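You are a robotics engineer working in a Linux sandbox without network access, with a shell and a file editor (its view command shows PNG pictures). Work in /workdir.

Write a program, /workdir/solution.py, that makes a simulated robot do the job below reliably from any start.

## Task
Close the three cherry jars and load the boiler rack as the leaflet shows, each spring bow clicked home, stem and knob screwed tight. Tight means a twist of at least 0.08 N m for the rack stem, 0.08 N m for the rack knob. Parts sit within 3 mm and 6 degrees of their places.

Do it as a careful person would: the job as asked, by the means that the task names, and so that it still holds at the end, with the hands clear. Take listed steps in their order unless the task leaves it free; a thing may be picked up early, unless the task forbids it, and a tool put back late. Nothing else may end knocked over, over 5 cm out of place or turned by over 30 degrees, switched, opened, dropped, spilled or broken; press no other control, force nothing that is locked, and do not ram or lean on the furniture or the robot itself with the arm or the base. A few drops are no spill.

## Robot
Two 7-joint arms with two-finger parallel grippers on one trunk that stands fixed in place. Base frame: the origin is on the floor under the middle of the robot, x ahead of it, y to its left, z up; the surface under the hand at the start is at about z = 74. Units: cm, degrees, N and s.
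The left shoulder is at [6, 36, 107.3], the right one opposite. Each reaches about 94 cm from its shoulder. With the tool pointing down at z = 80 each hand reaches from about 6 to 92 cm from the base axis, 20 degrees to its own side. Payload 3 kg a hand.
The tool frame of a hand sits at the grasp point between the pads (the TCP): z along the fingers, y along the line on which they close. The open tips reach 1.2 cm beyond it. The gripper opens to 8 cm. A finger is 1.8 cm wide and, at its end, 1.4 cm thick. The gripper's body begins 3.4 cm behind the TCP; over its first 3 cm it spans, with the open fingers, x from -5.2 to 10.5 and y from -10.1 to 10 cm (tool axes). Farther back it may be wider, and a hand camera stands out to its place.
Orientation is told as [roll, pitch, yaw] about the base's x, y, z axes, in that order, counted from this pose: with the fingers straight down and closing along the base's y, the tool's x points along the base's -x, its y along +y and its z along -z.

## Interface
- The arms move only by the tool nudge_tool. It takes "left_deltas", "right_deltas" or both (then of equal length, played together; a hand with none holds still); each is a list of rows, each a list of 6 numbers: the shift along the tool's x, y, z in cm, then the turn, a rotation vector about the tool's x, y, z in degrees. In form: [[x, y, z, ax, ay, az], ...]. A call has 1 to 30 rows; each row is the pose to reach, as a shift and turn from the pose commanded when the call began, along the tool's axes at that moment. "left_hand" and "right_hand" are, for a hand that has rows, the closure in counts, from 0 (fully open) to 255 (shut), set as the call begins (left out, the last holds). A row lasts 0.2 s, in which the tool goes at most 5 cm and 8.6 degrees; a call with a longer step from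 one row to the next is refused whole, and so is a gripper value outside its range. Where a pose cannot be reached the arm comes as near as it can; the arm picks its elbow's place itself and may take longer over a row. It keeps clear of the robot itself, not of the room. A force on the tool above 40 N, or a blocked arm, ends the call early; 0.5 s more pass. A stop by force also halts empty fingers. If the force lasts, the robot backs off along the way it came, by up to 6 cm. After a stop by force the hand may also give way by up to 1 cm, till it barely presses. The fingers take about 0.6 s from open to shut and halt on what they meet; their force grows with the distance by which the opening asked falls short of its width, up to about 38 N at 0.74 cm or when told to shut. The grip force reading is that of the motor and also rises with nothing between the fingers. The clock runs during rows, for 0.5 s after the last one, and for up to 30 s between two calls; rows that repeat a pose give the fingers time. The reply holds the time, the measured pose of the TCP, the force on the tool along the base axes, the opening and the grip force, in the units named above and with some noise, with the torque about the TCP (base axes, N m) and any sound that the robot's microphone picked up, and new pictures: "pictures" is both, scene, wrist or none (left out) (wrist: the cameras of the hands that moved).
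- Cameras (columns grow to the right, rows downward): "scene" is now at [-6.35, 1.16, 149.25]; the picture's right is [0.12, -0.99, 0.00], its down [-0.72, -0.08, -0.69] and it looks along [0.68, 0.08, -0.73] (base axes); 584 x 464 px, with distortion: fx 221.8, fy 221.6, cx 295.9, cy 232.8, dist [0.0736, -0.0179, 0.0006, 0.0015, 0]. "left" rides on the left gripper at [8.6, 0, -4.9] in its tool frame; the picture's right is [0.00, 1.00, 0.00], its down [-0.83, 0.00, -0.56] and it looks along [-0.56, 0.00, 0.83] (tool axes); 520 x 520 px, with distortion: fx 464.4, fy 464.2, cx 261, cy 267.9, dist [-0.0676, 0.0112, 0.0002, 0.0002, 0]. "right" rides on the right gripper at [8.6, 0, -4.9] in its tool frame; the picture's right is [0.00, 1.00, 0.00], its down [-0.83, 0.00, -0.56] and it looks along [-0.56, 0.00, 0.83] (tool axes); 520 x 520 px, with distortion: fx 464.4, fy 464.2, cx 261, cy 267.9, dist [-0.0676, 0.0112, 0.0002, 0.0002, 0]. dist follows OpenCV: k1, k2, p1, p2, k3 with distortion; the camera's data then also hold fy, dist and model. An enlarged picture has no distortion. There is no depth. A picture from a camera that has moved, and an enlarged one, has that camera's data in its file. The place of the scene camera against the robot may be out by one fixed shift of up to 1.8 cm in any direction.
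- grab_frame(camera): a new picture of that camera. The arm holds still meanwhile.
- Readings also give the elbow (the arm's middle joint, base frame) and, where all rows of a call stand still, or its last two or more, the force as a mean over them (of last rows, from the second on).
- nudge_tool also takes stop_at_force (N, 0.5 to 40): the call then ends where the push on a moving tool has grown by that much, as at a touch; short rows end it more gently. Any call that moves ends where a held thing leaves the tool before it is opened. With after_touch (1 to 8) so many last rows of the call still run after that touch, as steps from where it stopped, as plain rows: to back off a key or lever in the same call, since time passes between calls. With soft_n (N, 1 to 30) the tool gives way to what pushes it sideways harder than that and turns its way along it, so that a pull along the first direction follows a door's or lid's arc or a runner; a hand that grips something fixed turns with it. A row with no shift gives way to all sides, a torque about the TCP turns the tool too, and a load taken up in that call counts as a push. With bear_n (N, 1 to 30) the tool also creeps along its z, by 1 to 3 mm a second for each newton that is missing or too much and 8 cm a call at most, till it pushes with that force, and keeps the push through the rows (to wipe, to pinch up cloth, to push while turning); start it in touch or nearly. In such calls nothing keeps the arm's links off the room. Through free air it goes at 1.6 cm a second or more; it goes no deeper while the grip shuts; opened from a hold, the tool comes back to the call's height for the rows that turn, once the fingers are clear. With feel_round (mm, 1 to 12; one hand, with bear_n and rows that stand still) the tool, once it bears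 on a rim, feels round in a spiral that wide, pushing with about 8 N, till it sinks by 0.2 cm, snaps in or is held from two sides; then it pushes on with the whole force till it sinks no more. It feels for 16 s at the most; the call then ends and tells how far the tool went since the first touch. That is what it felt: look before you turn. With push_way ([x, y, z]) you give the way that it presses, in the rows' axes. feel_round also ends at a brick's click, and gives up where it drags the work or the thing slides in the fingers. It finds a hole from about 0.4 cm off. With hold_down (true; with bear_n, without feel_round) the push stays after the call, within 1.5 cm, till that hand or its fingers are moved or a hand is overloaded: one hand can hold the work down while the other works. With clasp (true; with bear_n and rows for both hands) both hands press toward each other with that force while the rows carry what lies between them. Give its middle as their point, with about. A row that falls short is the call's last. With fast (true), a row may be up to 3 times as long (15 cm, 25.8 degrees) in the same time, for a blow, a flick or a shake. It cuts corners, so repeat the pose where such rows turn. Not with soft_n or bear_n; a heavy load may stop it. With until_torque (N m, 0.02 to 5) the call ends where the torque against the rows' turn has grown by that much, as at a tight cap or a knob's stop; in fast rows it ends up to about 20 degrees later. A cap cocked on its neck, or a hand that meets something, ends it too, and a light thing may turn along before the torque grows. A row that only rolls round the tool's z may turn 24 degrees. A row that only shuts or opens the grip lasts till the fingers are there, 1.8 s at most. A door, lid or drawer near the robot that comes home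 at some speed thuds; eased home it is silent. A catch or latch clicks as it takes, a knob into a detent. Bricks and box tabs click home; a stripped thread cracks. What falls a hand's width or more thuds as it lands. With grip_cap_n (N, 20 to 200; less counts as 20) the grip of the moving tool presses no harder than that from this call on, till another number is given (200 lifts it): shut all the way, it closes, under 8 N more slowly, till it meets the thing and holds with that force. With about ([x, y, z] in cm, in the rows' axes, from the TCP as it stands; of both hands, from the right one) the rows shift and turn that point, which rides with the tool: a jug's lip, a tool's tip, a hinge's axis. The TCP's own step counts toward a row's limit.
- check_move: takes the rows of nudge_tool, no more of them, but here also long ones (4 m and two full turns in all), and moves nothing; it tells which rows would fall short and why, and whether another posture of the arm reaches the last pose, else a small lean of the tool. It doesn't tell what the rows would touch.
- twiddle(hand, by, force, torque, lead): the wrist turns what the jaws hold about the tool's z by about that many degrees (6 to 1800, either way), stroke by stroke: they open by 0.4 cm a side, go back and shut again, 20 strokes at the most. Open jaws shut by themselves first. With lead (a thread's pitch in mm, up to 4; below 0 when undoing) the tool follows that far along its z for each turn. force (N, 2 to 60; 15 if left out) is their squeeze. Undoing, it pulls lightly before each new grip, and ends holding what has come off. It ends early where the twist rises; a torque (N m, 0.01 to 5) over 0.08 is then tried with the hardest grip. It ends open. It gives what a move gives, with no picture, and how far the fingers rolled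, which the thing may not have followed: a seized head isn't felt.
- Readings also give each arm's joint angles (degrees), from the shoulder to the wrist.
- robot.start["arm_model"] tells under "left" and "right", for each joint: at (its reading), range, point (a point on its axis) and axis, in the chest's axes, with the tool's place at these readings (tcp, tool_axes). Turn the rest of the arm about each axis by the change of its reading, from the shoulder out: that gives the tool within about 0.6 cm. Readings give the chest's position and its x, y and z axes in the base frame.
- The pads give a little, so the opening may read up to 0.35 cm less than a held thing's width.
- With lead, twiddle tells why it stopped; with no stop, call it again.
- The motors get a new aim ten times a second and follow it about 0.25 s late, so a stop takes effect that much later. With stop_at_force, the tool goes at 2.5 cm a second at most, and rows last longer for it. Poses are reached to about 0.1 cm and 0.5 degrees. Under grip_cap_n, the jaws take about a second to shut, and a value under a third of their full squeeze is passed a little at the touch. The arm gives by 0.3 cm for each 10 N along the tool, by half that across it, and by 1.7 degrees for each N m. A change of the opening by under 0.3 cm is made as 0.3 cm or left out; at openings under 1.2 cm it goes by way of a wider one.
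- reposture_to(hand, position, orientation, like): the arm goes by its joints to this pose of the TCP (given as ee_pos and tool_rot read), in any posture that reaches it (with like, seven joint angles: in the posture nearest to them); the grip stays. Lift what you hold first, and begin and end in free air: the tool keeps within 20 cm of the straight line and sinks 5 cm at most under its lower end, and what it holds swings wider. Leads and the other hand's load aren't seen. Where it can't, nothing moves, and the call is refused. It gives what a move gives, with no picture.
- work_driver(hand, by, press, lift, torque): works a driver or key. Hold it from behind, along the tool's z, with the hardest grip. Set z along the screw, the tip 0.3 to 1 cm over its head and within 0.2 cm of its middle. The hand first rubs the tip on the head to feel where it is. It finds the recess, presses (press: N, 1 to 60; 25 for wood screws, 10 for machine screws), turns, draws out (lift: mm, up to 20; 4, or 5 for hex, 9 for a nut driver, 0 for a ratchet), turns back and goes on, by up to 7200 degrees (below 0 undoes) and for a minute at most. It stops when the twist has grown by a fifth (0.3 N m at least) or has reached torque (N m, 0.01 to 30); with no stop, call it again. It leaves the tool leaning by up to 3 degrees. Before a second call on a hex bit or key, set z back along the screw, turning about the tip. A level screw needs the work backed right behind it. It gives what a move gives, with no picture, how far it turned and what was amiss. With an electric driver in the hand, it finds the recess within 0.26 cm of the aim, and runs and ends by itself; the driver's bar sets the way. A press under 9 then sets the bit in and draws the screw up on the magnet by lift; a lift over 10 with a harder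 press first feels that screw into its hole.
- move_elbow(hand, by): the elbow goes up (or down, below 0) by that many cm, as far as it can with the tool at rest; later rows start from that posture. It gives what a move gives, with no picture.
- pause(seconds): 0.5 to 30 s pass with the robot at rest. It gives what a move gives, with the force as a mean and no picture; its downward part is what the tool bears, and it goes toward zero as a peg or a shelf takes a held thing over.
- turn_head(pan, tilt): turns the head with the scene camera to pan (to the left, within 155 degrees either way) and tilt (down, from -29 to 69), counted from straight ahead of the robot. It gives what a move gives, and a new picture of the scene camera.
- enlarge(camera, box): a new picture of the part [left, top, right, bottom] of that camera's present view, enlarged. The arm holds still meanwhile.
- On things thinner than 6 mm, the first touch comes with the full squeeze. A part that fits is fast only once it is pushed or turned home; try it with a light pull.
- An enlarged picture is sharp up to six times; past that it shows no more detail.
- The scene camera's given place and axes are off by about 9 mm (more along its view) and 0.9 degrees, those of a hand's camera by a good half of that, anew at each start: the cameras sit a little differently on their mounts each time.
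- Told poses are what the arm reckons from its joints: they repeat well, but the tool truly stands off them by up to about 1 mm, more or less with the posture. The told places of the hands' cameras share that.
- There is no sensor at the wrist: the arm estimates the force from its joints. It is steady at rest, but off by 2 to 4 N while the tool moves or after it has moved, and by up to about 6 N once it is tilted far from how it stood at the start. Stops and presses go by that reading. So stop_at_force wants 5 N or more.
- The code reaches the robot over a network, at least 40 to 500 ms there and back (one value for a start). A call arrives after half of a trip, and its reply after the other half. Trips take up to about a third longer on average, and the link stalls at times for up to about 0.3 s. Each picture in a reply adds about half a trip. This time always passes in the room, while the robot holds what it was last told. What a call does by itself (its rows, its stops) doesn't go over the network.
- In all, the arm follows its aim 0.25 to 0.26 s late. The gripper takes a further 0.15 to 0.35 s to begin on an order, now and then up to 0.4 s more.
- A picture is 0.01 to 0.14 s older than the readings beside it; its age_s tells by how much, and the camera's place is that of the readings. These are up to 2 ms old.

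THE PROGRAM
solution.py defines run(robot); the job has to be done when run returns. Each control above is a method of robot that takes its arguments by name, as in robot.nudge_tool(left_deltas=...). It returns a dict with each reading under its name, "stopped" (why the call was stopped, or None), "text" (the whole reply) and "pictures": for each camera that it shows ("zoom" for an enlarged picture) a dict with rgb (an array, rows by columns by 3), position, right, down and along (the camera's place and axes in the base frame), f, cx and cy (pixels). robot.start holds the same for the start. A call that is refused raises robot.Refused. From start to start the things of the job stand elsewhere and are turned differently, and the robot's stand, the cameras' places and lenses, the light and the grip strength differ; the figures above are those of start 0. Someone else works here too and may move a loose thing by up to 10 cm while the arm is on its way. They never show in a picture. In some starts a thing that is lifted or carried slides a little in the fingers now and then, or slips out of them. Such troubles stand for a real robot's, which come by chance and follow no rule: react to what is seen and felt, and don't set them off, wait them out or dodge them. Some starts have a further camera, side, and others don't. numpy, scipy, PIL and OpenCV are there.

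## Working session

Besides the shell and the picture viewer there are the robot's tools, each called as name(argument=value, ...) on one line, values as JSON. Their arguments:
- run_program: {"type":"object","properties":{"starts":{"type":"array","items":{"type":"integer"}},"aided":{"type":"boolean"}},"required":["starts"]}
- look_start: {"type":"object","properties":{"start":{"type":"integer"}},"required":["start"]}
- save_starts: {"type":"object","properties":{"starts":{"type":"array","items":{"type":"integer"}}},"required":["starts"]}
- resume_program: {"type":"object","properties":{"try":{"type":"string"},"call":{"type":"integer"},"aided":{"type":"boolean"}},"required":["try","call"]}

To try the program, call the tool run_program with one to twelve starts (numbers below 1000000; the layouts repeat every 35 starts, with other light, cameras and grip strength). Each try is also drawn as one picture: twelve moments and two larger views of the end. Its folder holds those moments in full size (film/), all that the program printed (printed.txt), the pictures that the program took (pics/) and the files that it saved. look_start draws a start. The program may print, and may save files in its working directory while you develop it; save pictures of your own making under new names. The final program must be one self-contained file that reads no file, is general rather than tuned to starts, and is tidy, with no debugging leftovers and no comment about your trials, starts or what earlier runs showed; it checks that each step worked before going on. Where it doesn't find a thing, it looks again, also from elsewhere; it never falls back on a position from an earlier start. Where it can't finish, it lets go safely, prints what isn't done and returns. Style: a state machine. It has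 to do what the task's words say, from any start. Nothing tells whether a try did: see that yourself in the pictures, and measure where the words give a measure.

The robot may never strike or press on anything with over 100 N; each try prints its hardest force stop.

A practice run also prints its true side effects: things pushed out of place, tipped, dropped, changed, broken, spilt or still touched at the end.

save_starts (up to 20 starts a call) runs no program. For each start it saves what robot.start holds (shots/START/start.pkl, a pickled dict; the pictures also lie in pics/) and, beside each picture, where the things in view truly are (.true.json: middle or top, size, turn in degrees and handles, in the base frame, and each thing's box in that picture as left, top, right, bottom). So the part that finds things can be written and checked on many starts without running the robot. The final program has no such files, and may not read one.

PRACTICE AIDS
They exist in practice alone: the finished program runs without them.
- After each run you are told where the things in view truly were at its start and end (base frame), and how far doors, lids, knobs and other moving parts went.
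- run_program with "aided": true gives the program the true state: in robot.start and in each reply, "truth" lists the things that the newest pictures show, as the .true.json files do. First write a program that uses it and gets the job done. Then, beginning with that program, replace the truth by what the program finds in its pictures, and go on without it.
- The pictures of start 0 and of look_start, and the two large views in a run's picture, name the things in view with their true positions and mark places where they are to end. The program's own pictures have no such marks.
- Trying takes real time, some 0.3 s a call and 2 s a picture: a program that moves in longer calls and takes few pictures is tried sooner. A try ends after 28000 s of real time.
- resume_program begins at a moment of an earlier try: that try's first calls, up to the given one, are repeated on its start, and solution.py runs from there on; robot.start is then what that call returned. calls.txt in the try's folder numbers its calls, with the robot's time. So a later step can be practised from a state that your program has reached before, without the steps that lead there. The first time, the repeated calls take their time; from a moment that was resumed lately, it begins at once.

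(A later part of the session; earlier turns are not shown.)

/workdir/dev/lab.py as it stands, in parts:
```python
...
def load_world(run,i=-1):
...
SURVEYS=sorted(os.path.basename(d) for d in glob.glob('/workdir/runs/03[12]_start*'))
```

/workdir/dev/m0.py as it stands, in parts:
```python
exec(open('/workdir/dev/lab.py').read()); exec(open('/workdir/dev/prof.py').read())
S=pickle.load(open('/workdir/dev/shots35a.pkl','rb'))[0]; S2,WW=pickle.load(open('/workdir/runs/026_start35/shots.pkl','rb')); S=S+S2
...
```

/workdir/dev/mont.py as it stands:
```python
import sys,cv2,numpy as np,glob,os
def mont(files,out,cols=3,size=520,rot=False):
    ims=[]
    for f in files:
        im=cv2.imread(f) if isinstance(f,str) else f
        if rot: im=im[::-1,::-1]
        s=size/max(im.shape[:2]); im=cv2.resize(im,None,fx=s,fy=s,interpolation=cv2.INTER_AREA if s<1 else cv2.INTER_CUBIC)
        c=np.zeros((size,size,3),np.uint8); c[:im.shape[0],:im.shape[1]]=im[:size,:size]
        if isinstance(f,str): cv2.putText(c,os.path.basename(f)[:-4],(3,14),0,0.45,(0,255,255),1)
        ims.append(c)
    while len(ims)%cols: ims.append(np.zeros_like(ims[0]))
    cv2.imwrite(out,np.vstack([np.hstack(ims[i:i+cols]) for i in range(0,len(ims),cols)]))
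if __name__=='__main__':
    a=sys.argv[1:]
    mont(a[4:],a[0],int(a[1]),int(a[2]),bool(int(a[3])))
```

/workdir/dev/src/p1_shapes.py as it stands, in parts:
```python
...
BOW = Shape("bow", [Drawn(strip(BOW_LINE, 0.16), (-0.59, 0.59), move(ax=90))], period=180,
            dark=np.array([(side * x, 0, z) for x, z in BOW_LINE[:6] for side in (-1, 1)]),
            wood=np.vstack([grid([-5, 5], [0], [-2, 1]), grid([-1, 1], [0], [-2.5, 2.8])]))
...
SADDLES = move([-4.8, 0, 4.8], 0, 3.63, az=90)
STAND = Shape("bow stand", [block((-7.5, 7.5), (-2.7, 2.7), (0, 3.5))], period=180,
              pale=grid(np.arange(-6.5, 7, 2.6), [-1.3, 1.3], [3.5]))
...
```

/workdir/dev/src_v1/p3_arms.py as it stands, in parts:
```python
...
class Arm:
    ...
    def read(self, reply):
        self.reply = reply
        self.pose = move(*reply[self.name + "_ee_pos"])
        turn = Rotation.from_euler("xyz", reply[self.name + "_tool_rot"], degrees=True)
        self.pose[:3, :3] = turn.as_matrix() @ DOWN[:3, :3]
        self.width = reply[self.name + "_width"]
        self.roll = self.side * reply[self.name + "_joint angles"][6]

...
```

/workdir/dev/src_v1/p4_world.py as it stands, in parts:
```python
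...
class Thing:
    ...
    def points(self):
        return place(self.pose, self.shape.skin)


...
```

```bash
cd /workdir; cat dev/src/p6_job.py
```

```text
# ------------------------------------------------------------------------------------------------
# The job
# ------------------------------------------------------------------------------------------------

WORK_AREA = np.array([(24, -65), (112, 72)])
# The last joint's roll, the distance and the tilt of the views that calibrate a hand's camera.
CALIBRATION_VIEWS = ((-120, 28, 15), (-70, 17, 0), (-25, 26, 30), (25, 17, -10), (70, 27, 0),
                     (120, 18, 15))
THREAD_PITCH, TIGHT = 1.25, 0.12  # mm and N m
MOST_SETBACKS, MOST_ROUNDS = 8, 120


class Job:
    """The state machine. Each state is a method that returns the next one."""

    def __init__(self, robot):
        self.robot = robot
        self.arms = [Arm(robot, name) for name in ("left", "right")]
        self.world = World()
        self.planner = Planner(self.world, self.arms)
        self.uncalibrated, self.reviewed = list(self.arms), []
        self.plan = self.last_seen = None
        self.setbacks = self.rounds = 0

    def run(self):
        state = self.survey
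        while state:
            try:
                state = state()
            except (Snag, self.robot.Refused) as snag:
                print(f"{state.__name__}: {snag}")
                self.setbacks += 1
                state = (self.recover if self.setbacks <= MOST_SETBACKS else
                         self.let_go if self.setbacks <= MOST_SETBACKS + 2 else None)
        self.report()

    # Helpers

    @property
    def rack(self):
        return self.world.all(RACK)[0]

    def travel(self, arm, goal, alone=True):
        if alone:
            self.park(self.planner.other(arm))
        if norm(steps_of(inv(arm.aim) @ goal) * [1, 1, 0.2, 0.3, 0.3, 0.3]) < 2:
            arm.slide(goal)
        else:
            arm.raise_elbow()
            arm.follow(self.planner.path(arm, goal))

    def park(self, arm):
        if not arm.parked():
            self.travel(arm, arm.park, alone=False)

    def look_at(self, target, distance, arms=None, **wishes):
        """A hand's view of a point, or None if no hand can get one."""
        arm, tool = self.planner.viewpoint(arms or self.arms, target, distance, **wishes)
        if arm is None:
            return None
        self.travel(arm, tool)
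        if arm.width < 7.5:
            arm.grip(8)
        return arm.look()

    def look_from_head(self):
        """The whole table from the head's camera, joined from six enlargements."""
        whole = self.robot.grab_frame(camera="scene")["pictures"]["scene"]
        lens, tiles = View.of(whole), []
        for xs, zs in (((22, 66), (0, 10)), ((62, 118), (0, 18))):
            for ys in ((-68, -20), (-22, 26), (24, 72)):
                pixels = lens.project(grid(xs, ys, TABLE_Z + np.array(zs))).clip(0, lens.size)
                box = np.hstack([pixels.min(0), pixels.max(0)]).astype(int).tolist()
                tiles.append(View.of(self.robot.enlarge(camera="scene", box=box)["pictures"]["zoom"]))
        return View.from_above(tiles, WORK_AREA[0] - [4, 10], WORK_AREA[1] + [38, 13])

    def lose(self, thing):
        self.last_seen = thing.middle()
        self.world.things.remove(thing)
        return self.search

    def lacking(self):
        return [shape for shape in (LEAFLET, RACK, *STEPS) if self.world.missing(shape)]

    def holds(self, plan):
        return plan.grip.widths[0] < plan.arm.width < plan.grip.widths[1]

    def step(self):
        return STEPS[self.plan.part.shape] if self.plan.seat.base else SET_DOWN

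    # States: finding things

    def survey(self):
        for arm in self.arms:
            if not arm.parked():
                arm.follow(np.concatenate(arm.route(arm.park, 110)))
        self.planner.table = self.look_from_head()
        self.world.discover(self.planner.table, *WORK_AREA, doubt=5)
        return self.search if self.world.missing(RACK) else self.anchor

    def anchor(self):
        """Take the head camera's offset out of the survey, by a first close look at the rack."""
        surveyed = self.rack.pose
        view = self.look_at(self.rack.middle(), 42)
        if not view or not self.world.measure(view, self.rack, [6.5, 6.5, 1.5, 0, 0, 8]):
            return self.lose(self.rack)
        shift = move(*origin(self.rack.pose - surveyed)[:2])
        self.planner.table.camera = shift @ self.planner.table.camera
        self.rack.pose = shift @ surveyed
        for thing in self.world.things:
            thing.pose, thing.doubt = thing.pose if thing is self.rack else shift @ thing.pose, 2.5
        return self.choose

    def search(self):
        """Look over the table with the hands' cameras until nothing is missing."""
        spots = grid([40, 62, 84], [-42, -14, 14, 42], [TABLE_Z + 2])
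        if self.last_seen is not None:
            spots = np.vstack([[*self.last_seen[:2], TABLE_Z + 2], spots])
            spots = spots[np.argsort(norm(spots - spots[0], axis=1))]
        for tilt, roll in ((30, None), (0, -90), (0, 90)):
            for spot in spots:
                view = self.look_at(spot, 38, tilt=tilt, roll=roll)
                if view:
                    self.world.discover(view, spot[:2] - 22, spot[:2] + 22, doubt=1.5)
                if not self.lacking():
                    return self.choose
        return self.let_go

    def calibrate(self):
        """Find how a hand's camera sits on its mount, from views all round the rack."""
        arm, views, poses = self.uncalibrated[0], [], []
        for roll, distance, tilt in CALIBRATION_VIEWS:
            view = self.look_at(self.rack.middle(), distance, [arm], tilt=tilt, roll=roll * arm.side)
            if view:
                found = fit(view, RACK, self.rack.pose, [2, 2, 2, 2, 2, 4], self.world.screens(self.rack))
                if found.support < SOUGHT[RACK].support:
                    return self.lose(self.rack)
                views.append(view)
                poses.append(found.pose)
        if len(views) < 4:
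            raise Snag(f"the {arm.name} hand can't get round the rack")
        error, pose, misfit = camera_error(views, poses)
        if misfit > 0.12:
            self.rack.pose = move(*origin(poses[-1])[:2], TABLE_Z, az=heading(poses[-1]))
            raise Snag("the views of the rack disagree")
        arm.camera_error, self.rack.pose, self.rack.doubt = arm.camera_error @ error, pose, 0.1
        self.uncalibrated.remove(arm)
        return self.choose

    def doubtful(self):
        return [thing for thing in self.world.things
                if thing.doubt > 0.2 and thing not in self.reviewed]

    def review(self):
        """Take a close look at a thing that was only seen from afar, and at its neighbours."""
        thing = min(self.doubtful(), key=lambda thing: thing.middle()[1])
        self.reviewed.append(thing)
        target = np.append(thing.middle()[:2], min(thing.middle()[2], TABLE_Z + 6))
        view = self.look_at(target, 32 + thing.shape.radius / 2)
        if view:
            self.world.refresh(view)
        if thing.doubt > 0.2 and thing.shape in STEPS:
            return self.lose(thing)
        return self.choose

    def choose(self):
        """Decide what comes next."""
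        self.rounds += 1
        if self.rounds > MOST_ROUNDS:
            return self.let_go
        if self.lacking():
            return self.search
        if self.uncalibrated:
            return self.calibrate
        if self.doubtful():
            return self.review
        for shape in STEPS:
            parts = [part for part in self.world.all(shape) if not part.done]
            if parts:
                astray = [part for part in parts if part.carrier]
                self.plan = self.planner.plan(astray or parts, self.planner.open_seats(shape))
                if np.isinf(self.plan.cost):
                    raise Snag(f"no hand can get at a {shape.name}")
                return self.locate
        return self.let_go

    # States: one part

    def locate(self):
        """Come down over the part, for as long as each look finds it where the last one did."""
        arm, part, grasp = self.plan.arm, self.plan.part, self.plan.grasp
        sway = 8 if part.shape in (STEM, THERMOMETER) else 0
        low = part.points()[:, 2].max() + 2.5 - (part.pose @ grasp)[2, 3]
        for rise in (low + 5, low, low, low):
            before = part.pose
            self.travel(arm, move(z=rise) @ before @ grasp)
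            view = arm.look()
            if not self.world.measure(view, part, [1, 1, 0.1, sway, sway, 8], share=0.2):
                arm.slide(move(z=5) @ arm.aim)
                return self.lose(part)
            if apart(before, part.pose) > 0.8:
                return self.choose
            if rise == low and apart(before, part.pose) < 0.15:
                return self.grasp
        raise Snag(f"the {part.shape.name} doesn't keep still")

    def close_on(self, plan, way):
        """Go to the grasp from back along `way`, and take the part."""
        arm, goal = plan.arm, plan.part.pose @ plan.grasp
        if abs(arm.width - plan.grip.opening) > 0.15:
            arm.grip(plan.grip.opening)
        arm.slide(move(*way * dot(origin(arm.aim - goal), way)) @ goal)
        arm.slide(goal, pace=0.5, stop_at_force=8)
        if norm(origin(arm.pose - goal)) > 0.35:
            raise Snag(f"the fingers met something on the way to the {plan.part.shape.name}")
        arm.grip(0)
        if not self.holds(plan):
            arm.grip(plan.grip.opening)
            raise Snag(f"the fingers didn't get the {plan.part.shape.name}")
        plan.part.carrier, plan.part.local = arm, inv(plan.grasp)

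    def grasp(self):
        self.close_on(self.plan, UP)
        self.plan.arm.slide(move(z=5) @ self.plan.arm.aim, pace=1)
        return self.hand_over if self.plan.then else self.carry

    def hand_over(self):
        giver, bow, taking = self.plan.arm, self.plan.part, self.plan.then
        self.travel(giver, self.planner.meeting(self.plan) @ self.plan.grasp)
        taking.arm.grip(taking.grip.opening)
        self.travel(taking.arm, bow.pose @ taking.grasp @ move(z=-16), alone=False)
        for back in (9, 4):
            taking.arm.slide(bow.pose @ taking.grasp @ move(z=-back))
            if not self.holds(self.plan):
                raise Snag("the bow slipped out")
            view = taking.arm.look()
            view.screens += giver.fingers()
            if not self.world.measure(view, bow, [0.8, 0.4, 0.8, 3, 12, 3], giver.pose):
                raise Snag("the bow isn't where the other hand should hold it")
        self.close_on(taking, -(bow.pose @ taking.grasp)[:3, 2])
        self.plan = taking
        giver.grip(8)
        giver.slide(giver.aim @ move(z=-10))
        return self.carry

    def carry(self):
        """Bring the part over its seat, and line the two up by sight."""
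        self.plan = self.plan._replace(seat=self.planner.best_spin(self.plan))
        arm, part, seat = self.plan.arm, self.plan.part, self.plan.seat
        low = self.step().entry + 0.8
        high = max(low + 3, TABLE_Z + 13 - seat.pose[2, 3] if part.shape is STEM else 0)
        self.travel(arm, move(z=high) @ seat.pose @ inv(part.local))
        for _ in range(4):
            self.line_up(arm.look())
            settled = apart(part.pose, seat.pose) < 0.15 and (part.pose - seat.pose)[2, 3] < low + 1
            self.bring(part.pose[2, 3] - seat.pose[2, 3])
            if settled:
                break
            self.bring(low, pace=0.5, stop_at_force=8)
        return self.insert

    def line_up(self, view):
        """Measure both the part in the fingers and what it goes on."""
        arm, part, base = self.plan.arm, self.plan.part, self.plan.seat.base
        if not self.holds(self.plan):
            raise Snag(f"the {part.shape.name} slipped out")
        if sight(view, part.shape, part.pose).share > 0.15:
            if not any(self.world.measure(view, part, np.multiply([1, 0.2, 1, 3, 12, 3], scale),
                                          arm.pose, share=0.1) for scale in (0.5, 1.5)):
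                raise Snag(f"the {part.shape.name} isn't seen in the fingers")
        if base:
            if not self.world.measure(view, self.rack, [0.6, 0.6, 0, 0, 0, 2], share=0.05):
                raise Snag("the rack isn't where it was")
            if base is not self.rack:
                self.world.measure(view, base, [0.2, 0.2, 0, 0, 0, 0], share=0.1)

    def bring(self, rise, **options):
        """Move the held part to so far above its seat."""
        arm, part = self.plan.arm, self.plan.part
        return arm.slide(move(z=rise) @ self.plan.seat.pose @ inv(part.local), **options)

    def insert(self):
        arm, part, seat, step = self.plan.arm, self.plan.part, self.plan.seat, self.step()
        for _ in range(2):
            depth = 0.2 + 0.03 * step.push if step.push else -0.03
            self.bring(-depth, pace=0.25, stop_at_force=max(step.push, 6))
            if part.shape is BOW and seat.base:
                home = "snap" in arm.reply.get("heard", "")
            else:
                home = (part.pose - seat.pose)[2, 3] < step.thread + 0.28
            if home:
                return self.release
        raise Snag(f"the {part.shape.name} didn't go home")

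    def release(self):
        arm, part, seat = self.plan.arm, self.plan.part, self.plan.seat
        part.attach(seat.base)
        if self.step().thread and lean(arm.pose) < 2 and apart(arm.pose, part.pose) < 0.2:
            return self.tighten
        arm.grip(self.plan.grip.release)
        arm.slide(move(z=part.points()[:, 2].max() + 2.5 - arm.aim[2, 3]) @ arm.aim, pace=1)
        return self.regrip if self.step().thread else self.check

    def regrip(self):
        """Take a part that sits on its thread straight from above."""
        arm, part, grip = self.plan.arm, self.plan.part, self.plan.grip
        part.pose = move(z=(part.pose - self.plan.seat.pose)[2, 3]) @ self.plan.seat.pose
        tools = part.pose @ grip.poses[:, 0]
        costs = self.world.effort(arm, tools, grip.opening, part, part.pose)
        costs += np.abs(arm.posture(tools).roll - arm.roll + arm.mid_roll) / 150
        self.plan = self.plan._replace(grasp=grip.poses[costs.argmin(), 0])
        self.travel(arm, move(z=6) @ tools[costs.argmin()])
        self.close_on(self.plan, UP)
        part.attach(self.plan.seat.base)
        return self.tighten

    def tighten(self):
        arm, part = self.plan.arm, self.plan.part
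        tight = any("torque" in arm.twiddle(by=720, lead=THREAD_PITCH, torque=TIGHT) for _ in range(6))
        arm.grip(self.plan.grip.opening)
        part.pose = self.plan.seat.pose
        arm.slide(move(z=5) @ arm.aim, pace=1)
        if not tight:
            raise Snag(f"the {part.shape.name} doesn't get tight")
        return self.check

    def check(self):
        """Look whether the part sits in its place."""
        arm, part, seat = self.plan.arm, self.plan.part, self.plan.seat
        arm.slide(move(z=4) @ arm.aim)
        view = arm.look()
        part.pose = seat.pose
        if not seat.base:
            part.doubt = 0.1
            return self.choose if self.world.measure(view, part, [1, 1, 0, 0, 0, 20]) else self.lose(part)
        self.world.measure(view, self.rack, [0.4, 0.4, 0, 0, 0, 2], share=0.05)
        if not self.world.measure(view, part, [0.5, 0.5, 0.5, 5, 5, 8], share=0.2):
            return self.lose(part)
        off = steps_of(inv(seat.pose) @ part.pose)
        if norm(off[:3]) > 0.28 or norm(off[3:]) > 5:
            raise Snag(f"the {part.shape.name} doesn't sit right")
        level = next(local for local in STEPS[part.shape].places if apart(local, seat.local) < 1)
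        part.local = level @ move(*(inv(level) @ part.local)[:2, 3])
        part.done, self.setbacks = True, 0
        return self.choose

    # States: when something goes wrong, and at the end

    def recover(self):
        """Draw back, then go on with the part in hand, or start on a part afresh."""
        plan = self.plan
        for arm in self.arms:
            if not arm.parked() and not self.world.held_by(arm):
                arm.grip(min(arm.width + 2, 8) if arm.width > 0.5 else 3)
                arm.slide(arm.aim @ move(z=-7) if lean(arm.aim) > 35 else move(z=7) @ arm.aim, pace=1)
        if not plan or plan.part.carrier is not plan.arm or plan.part not in self.world.things:
            return self.choose
        plan.arm.slide(move(z=5) @ plan.arm.aim, pace=1)
        if not self.holds(plan):
            return self.lose(plan.part)
        return self.hand_over if plan.then else self.carry

    def let_go(self):
        """Put down what is in hand, and take both hands clear."""
        for arm in self.arms:
            self.park(arm)
        return None

    def report(self):
        left = [(shape, SOUGHT[shape].count - sum(part.done for part in self.world.all(shape)))
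                for shape in STEPS]
        undone = ", ".join(f"{count} x {shape.name}" for shape, count in left if count)
        print(f"Not in place: {undone}." if undone else "The jars are closed and the rack is loaded.")


def run(robot):
    Job(robot).run()
```

```bash
cd /workdir; cat dev/x_dev.py dev/lab.py dev/ed.py dev/build.py dev/lg.sh; ls dev
```

```text
# ---- development wrapper (never part of the final program) ----
import pickle,traceback,time,sys
np.set_printoptions(precision=2,suppress=True,linewidth=200)
_log=open('log.txt','w')
def log(*a): print(*a,file=_log,flush=True)
NAMES={'boiler rack':RACK,'cherry jar':JAR,'rubber ring':RING,'glass lid':LID,'spring bow':BOW,'rack stem':STEM,'rack knob':KNOB,'boiler thermometer':THERMOMETER}
class Spy:
    def __init__(s,r): s.r=r; s.start=r.start; s.Refused=r.Refused; s.n=0; s.truth=None; s.t=0; s.pic=None
    def __getattr__(s,k):
        def f(**a):
            rep=getattr(s.r,k)(**a); s.n+=1; s.t=rep.get('t',s.t)
            if 'truth' in rep and k=='enlarge': s.truth=rep['truth']; s.pic=rep['pictures']['zoom']; s.picn=s.n
            if 'left_ee_pos' in rep: CALLS.append((s.n,k,JOB.now if JOB else '',{q:rep[q] for q in rep if q.split('_')[0] in('left','right','t')}))
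            ex={q:v for q,v in rep.items() if q in('heard','fingers rolled','strokes') or 'out of reach' in q}
            if rep.get('stopped') or ex:
                h=a.get('hand') or ('left' if 'left_deltas' in a else 'right')
                log(f'   [{s.n}] {k} {h} p={rep[h+"_ee_pos"]} F={rep[h+"_ft_force"]} w={rep[h+"_width"]} q={rep[h+"_joint angles"] if any("reach" in q for q in ex) else ""}',(rep['stopped'] or '')[:90],ex or '')
            return rep
        return f
SPY=None; JOB=None; FITS=[]; CALLS=[]; WORLDS=[]
def dump_world():
    T=JOB.world.things
    WORLDS.append(dict(n=SPY.n,things=[(t.shape.name,t.pose,t.doubt,t.done,T.index(t.carrier) if t.carrier in T else getattr(t.carrier,'name',None)) for t in T],errors=[a.camera_error for a in JOB.arms]))
def truth_off(shape,pose):
    T=[t for t in SPY.truth or [] if NAMES.get(t['name']) is shape]
    if not T: return ''
    c=place(pose,{RACK:[0,0,2.35],RING:[.5,0,.1],BOW:[0,0,-.93]}.get(shape,(shape.low+shape.high)*[0,0,.5]))[0]
    t=min(T,key=lambda t:norm(c-t['centre'])); dy=heading(pose)-t['yaw']-(30 if shape is RACK else 0)
    if shape is BOW: dy=wrap(2*dy)/2
    return f"err={c-t['centre']}"+(f" dyaw={wrap(dy):.1f}" if shape.period else '')+f" tilt={lean(pose):.1f}/{t['tilt']}"
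_measure=World.measure
def measure(self,view,thing,spans,pivot=None,share=.3,**k):
    global fit
    got=[]; f0=fit; before=thing.pose
    def spy(*a,**k): got.append(f0(*a,**k)); return got[-1]
    fit=spy
    try: ok=_measure(self,view,thing,spans,pivot,share,**k)
    finally: fit=f0
    f=next((g for g in got if norm(g.pose-thing.pose)<1e-6),got[0]); held=isinstance(thing.carrier,Arm)
    FITS.append(dict(n=SPY.picn,state=JOB.now,shape=thing.shape.name,guess=before,spans=spans,pivot=pivot,pose=f.pose,support=f.support,ok=ok,camera=view.camera,held=held,
        screens=[(s.name,p) for s,p in self.screens(thing)],fingers=[p for s,p in view.screens],truth=SPY.truth))
    log(f"   [{SPY.picn}] {'held ' if held else ''}{thing.shape.name} {'ok' if ok else 'FAIL'} sup={f.support:.2f}{'/'.join(['']+['%.2f'%g.support for g in got if g is not f])}{'W' if len(got)>1 and f is got[0] else ''} sh={f.share:.2f} moved={origin(f.pose-before)} {truth_off(thing.shape,f.pose)}")
    return ok
World.measure=measure
_ce=camera_error
def camera_error(views,poses):
    r=_ce(views,poses); log('   calib',steps_of(r[0]),'misfit %.3f'%r[2],truth_off(RACK,r[1])); FITS.append(dict(calib=[(v.n,p) for v,p in zip(views,poses)],error=r[0])); return r
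_re=Arm.raise_elbow
def raise_elbow(self):
    g=lambda:(self.posture(self.pose).elbow-self.reply[self.name+'_elbow'],self.posture(self.pose).roll+self.mid_roll-self.roll); a=g(); n=SPY.n; p=self.pose; _re(self)
    if SPY.n>n: log(f'   [{SPY.n}] elbow {self.name} off {a[0]} roll {a[1]:.0f} -> {g()[0]} {g()[1]:.0f} moved {steps_of(inv(p)@self.pose)}')
Arm.raise_elbow=raise_elbow
_look=Arm.look
def look(self):
    v=_look(self); v.n=SPY.picn; return v
Arm.look=look
def _wrap(name):
    f=getattr(Job,name)
    def g(self):
        self.now=name; t=time.process_time(); log(f'[{SPY.n}] t={SPY.t} {name}')
        if name=='choose': dump_world()
        r=f(self)
        if name=='choose' and r==self.locate:
            p=self.plan; log(f'   PLAN {p.part.shape.name} at {origin(p.part.pose)} {p.arm.name} cost={p.cost:.1f} tilt={lean(p.part.pose@p.grasp):.0f} roll={p.arm.posture(p.part.pose@p.grasp).roll:.0f}', 'handover' if p.then else '' if p.seat.base else 'DETOUR')
        if name in('survey','search'): log('   missing',[s.name for s in SOUGHT if self.world.missing(s)])
        return r
    g.__name__=name; setattr(Job,name,g)
for _n in 'survey anchor search calibrate review choose locate grasp hand_over carry insert release regrip tighten check recover let_go inspect unscrew put_back'.split():
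    if hasattr(Job,_n): _wrap(_n)
_print=print
def print(*a,**k):
    if 'file' not in k: _print('!!',*a,file=_log,flush=True)
    _print(*a,**k)
def run(robot):
    global SPY,JOB
    SPY=Spy(robot); JOB=Job(SPY)
    try: JOB.run()
    except Exception: log(traceback.format_exc()); print('CRASH',traceback.format_exc()[-300:])
    log('cpu',time.process_time()); pickle.dump(FITS,open('fits.pkl','wb')); pickle.dump(dict(calls=CALLS,worlds=WORLDS,start={k:v for k,v in robot.start.items() if k!='truth'}),open('calls.pkl','wb'))
import glob,pickle,sys,time,json,os
sys.path.insert(0,'/workdir/dev')
for _p in sorted(glob.glob('/workdir/dev/src/p*.py')): exec(compile(open(_p).read(),_p,'exec'))
from mont import mont
np.set_printoptions(precision=2,suppress=True,linewidth=170)
NAMES={'boiler rack':RACK,'cherry jar':JAR,'rubber ring':RING,'glass lid':LID,'spring bow':BOW,'rack stem':STEM,'rack knob':KNOB,'boiler thermometer':THERMOMETER}
def true_pose(t):
    s=NAMES[t['name']]; c=np.array(t['centre'],float); y=t['yaw']
    if s is RACK: return move(c[0],c[1],74,az=y+30)
    if s is RING: return move(*c,az=y)@move(-.5,0,-.1)
    if s is BOW: return move(*c,az=y)@move(ax=t['tilt'])@move(0,0,.93)
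    return move(*c,az=y)@move(0,0,-t['size'][2]/2)
def draw(view,items,im=None,k=1):
    if im is None: im=cv2.resize((np.exp(view.logs+WOOD)-10).clip(0,255).astype(np.uint8)[...,::-1],None,fx=k,fy=k,interpolation=cv2.INTER_CUBIC).copy()
    for it in items:
        s=sight(view,it[0],it[1],it[2] if len(it)>2 else ())
        for u in (view.project(s.points)+.5)*k-.5: cv2.circle(im,tuple(int(x) for x in np.round(u*16)),12,(0,255,0),-1,cv2.LINE_AA,4)
    return im
def loadpic(f):
    j=json.load(open(f[:-4]+'.json')); j={k:(np.array(v) if isinstance(v,list) else v) for k,v in j.items()}; j['rgb']=cv2.imread(f)[...,::-1].copy(); return j

def load_survey(s):
    fs=sorted(glob.glob(f'/workdir/runs/*_start{s}/tiles.pkl')) or [f'/workdir/runs/007_start{s}/survey.pkl']
    return pickle.load(open(fs[-1],'rb'))
def scene_error(views,T):
    """true scene camera error from the truth"""
    items=[(NAMES[t['name']],true_pose(t)) for t in T if t['name'] in ('boiler rack','rubber ring','cherry jar','rack knob','boiler thermometer','glass lid','rack stem')]
    V=View.from_above(views,(20,-75),(135,85)); cam=views[0].camera
    P=[];U=[]
    for sh,p in items:
        if sh in (LID,STEM): continue
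        f=fit(V,sh,p,[4.5,4.5,0,0,0,4]); c=(sh.low+sh.high)/2 if sh is not RACK else [0,0,1.2]
        if f.support>.4: P.append(place(p,c)[0]); U.append(V.project(place(f.pose,c))[0])
    from scipy.optimize import least_squares
    sh_of=lambda x,v=None: cam@inv(motion(x))@inv(cam)
    x=least_squares(lambda x:np.r_[(V.project(place(sh_of(x),np.array(P)))-U).ravel(),x/2],np.zeros(6),loss='soft_l1').x
    for k in range(2):
        S=[sight(v,sh,sh_of(x)@p) for v in views for sh,p in items]; S=[s for s in S if len(s.points)>10]; back=inv(sh_of(x))
        x,sup=adjust(S,lambda t,v:sh_of(t)@back,np.array([6,6,6,4,4,4.]),x)
    return x,sup
def run_views(run):
    """call number -> picture file, for the enlarge calls of a run"""
    calls=[int(l.split()[0]) for l in open(f'/workdir/runs/{run}/calls.txt') if l.split()[-1]=='enlarge']
    return dict(zip(calls,sorted(glob.glob(f'/workdir/runs/{run}/pics/*_zoom.png'),key=lambda f:int(os.path.basename(f).split('_')[0]))))
SH={s.name:s for s in SOUGHT}
def fit_view(f,files):
    v=View.of(loadpic(files[f['n']])); v.camera=f['camera']; v.screens=[(FINGER,q) for q in f['fingers']]; return v
def load_table(run):
    l,c,f,ce=pickle.load(open(f'/workdir/runs/{run}/table.pkl','rb')); return View(l.astype(np.float32),c,f,ce)
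def load_tiles(run):
    return [loadpic(f) for f in list(run_views(run).values())[:6]]
def load_world(run,i=-1):
    C=pickle.load(open(f'/workdir/runs/{run}/calls.pkl','rb'))
    class R: start=C['start']
    W=World(); arms=[Arm(R,n) for n in ('left','right')]; w=C['worlds'][i]
    for a,e in zip(arms,w['errors']): a.camera_error=e
    for n,p,db,dn,c in w['things']: t=Thing(SH[n],p,db); t.done=dn; W.things.append(t)
    for t,x in zip(W.things,w['things']):
        if isinstance(x[4],int): t.attach(W.things[x[4]])
    return W,arms
SURVEYS=sorted(os.path.basename(d) for d in glob.glob('/workdir/runs/03[12]_start*'))
class Ed:
    def __init__(s,n):
        import glob; s.p=glob.glob(f'/workdir/dev/src/{n}*.py')[0] if '/' not in n else n; s.s=open(s.p).read()
    def rep(s,a,b):
        assert s.s.count(a)==1,(s.s.count(a),a); s.s=s.s.replace(a,b); return s.save()
    def span(s,a,b,new):
        """replace from the start of a up to (not including) b"""
        i=s.s.index(a); j=s.s.index(b,i+1) if b else len(s.s); s.s=s.s[:i]+new+s.s[j:]; return s.save()
    def save(s): open(s.p,'w').write(s.s); return s
"""python3 dev/build.py [extra files...] -> solution.py"""
import sys,glob
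parts=sorted(glob.glob('/workdir/dev/src/p*.py'))
src=''.join(open(p).read() for p in parts)
for e in sys.argv[1:]: src+='\n\n'+open(e).read()
open('/workdir/solution.py','w').write(src)
compile(src,'solution.py','exec')
print(len(src.splitlines()),'lines')
#!/bin/bash
# compact view of a log
sed -E 's/(left|right) hand out of reach, approached as far as the arm can/SHORT/; s/stopped in row ([0-9]+) \((left|right) hand\): the force on the tool changed by as much as was asked.*/TOUCH r\1/; s/nudge_tool //; s/ q= / /; s/ +/ /g; s/\[ /[/g; s/ \]/]/g; s/moved=/mv/; s/0\.([0-9])/.\1/g' "$@" | cut -c1-210
ba.py
build.py
cal0.py
cal1.py
ed.py
explore_base.py
geo0.py
geo1.py
lab.py
lg.sh
lib0.py
m0.py
mont.py
prof.py
scene_errors.pkl
shots35a.pkl
src
src_v1
survey0.pkl
survey12.pkl
survey15.pkl
survey18.pkl
survey4.pkl
survey9.pkl
surveyb0.pkl
surveyb18.pkl
surveyb9.pkl
x_dev.py
x_measure.py
x_nominal.py
x_q.py
x_survey.py
x_tiles.py
```

View /workdir/start0/pics/000_scene.png

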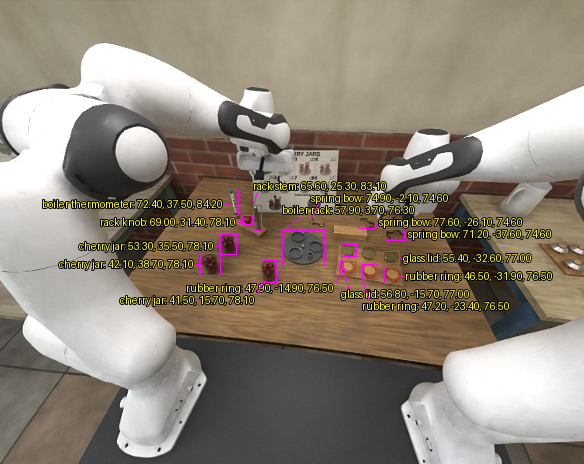

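```bash
cd /workdir; ls runs/030_start1 runs/031_start35 shots/12 shots/12/pics; cat > /tmp/plot_worlds.py <<'E'
exec(open('/workdir/dev/lab.py').read())
ims=[]
col={'rack':(120,120,120),'jar':(0,0,200),'ring':(0,120,255),'lid':(0,180,0),'bow':(255,0,255),'stem':(80,80,80),'knob':(0,0,255),'thermometer':(255,0,0),'tray':(200,200,150),'holder':(150,200,200),'bow stand':(100,170,220),'leaflet':(200,200,200),'bowl':(180,230,230)}
for r in SURVEYS:
    W,arms=load_world(r)
    k=3.4; im=np.full((int(92*k),int(140*k),3),255,np.uint8)
    px=lambda p:np.column_stack([(70-p[:,1])*k,(115-p[:,0])*k]).astype(int)
    for t in sorted(W.things,key=lambda t:t.points()[:,2].max() if t.shape is not BOW else 999):
        for u in px(t.points()): cv2.circle(im,tuple(u.tolist()),1,col[t.shape.name],-1)
    for a in arms: cv2.circle(im,tuple(px(a.shoulder[None])[0].tolist()),int(80*k),(0,200,0),1)
    cv2.putText(im,r[4:],(5,15),0,.5,(0,0,0)); cv2.rectangle(im,(0,0),im.shape[1::-1],(0,0,0))
    ims.append(im)
cv2.imwrite('/tmp/w.png',np.vstack([np.hstack(ims[i:i+4]) for i in range(0,20,4)]))
E
python3 /tmp/plot_worlds.py
```

```text
runs/030_start1:
calls.txt
film
film.png
fits.pkl
log.txt
pics
printed.txt
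solution.py

runs/031_start35:
calls.pkl
calls.txt
film
film.png
fits.pkl
log.txt
pics
printed.txt
solution.py
table.pkl

shots/12:
pics
start.pkl

shots/12/pics:
000_left.json
000_left.png
000_left.true.json
000_right.json
000_right.png
000_right.true.json
000_scene.json
000_scene.png
000_scene.true.json
```

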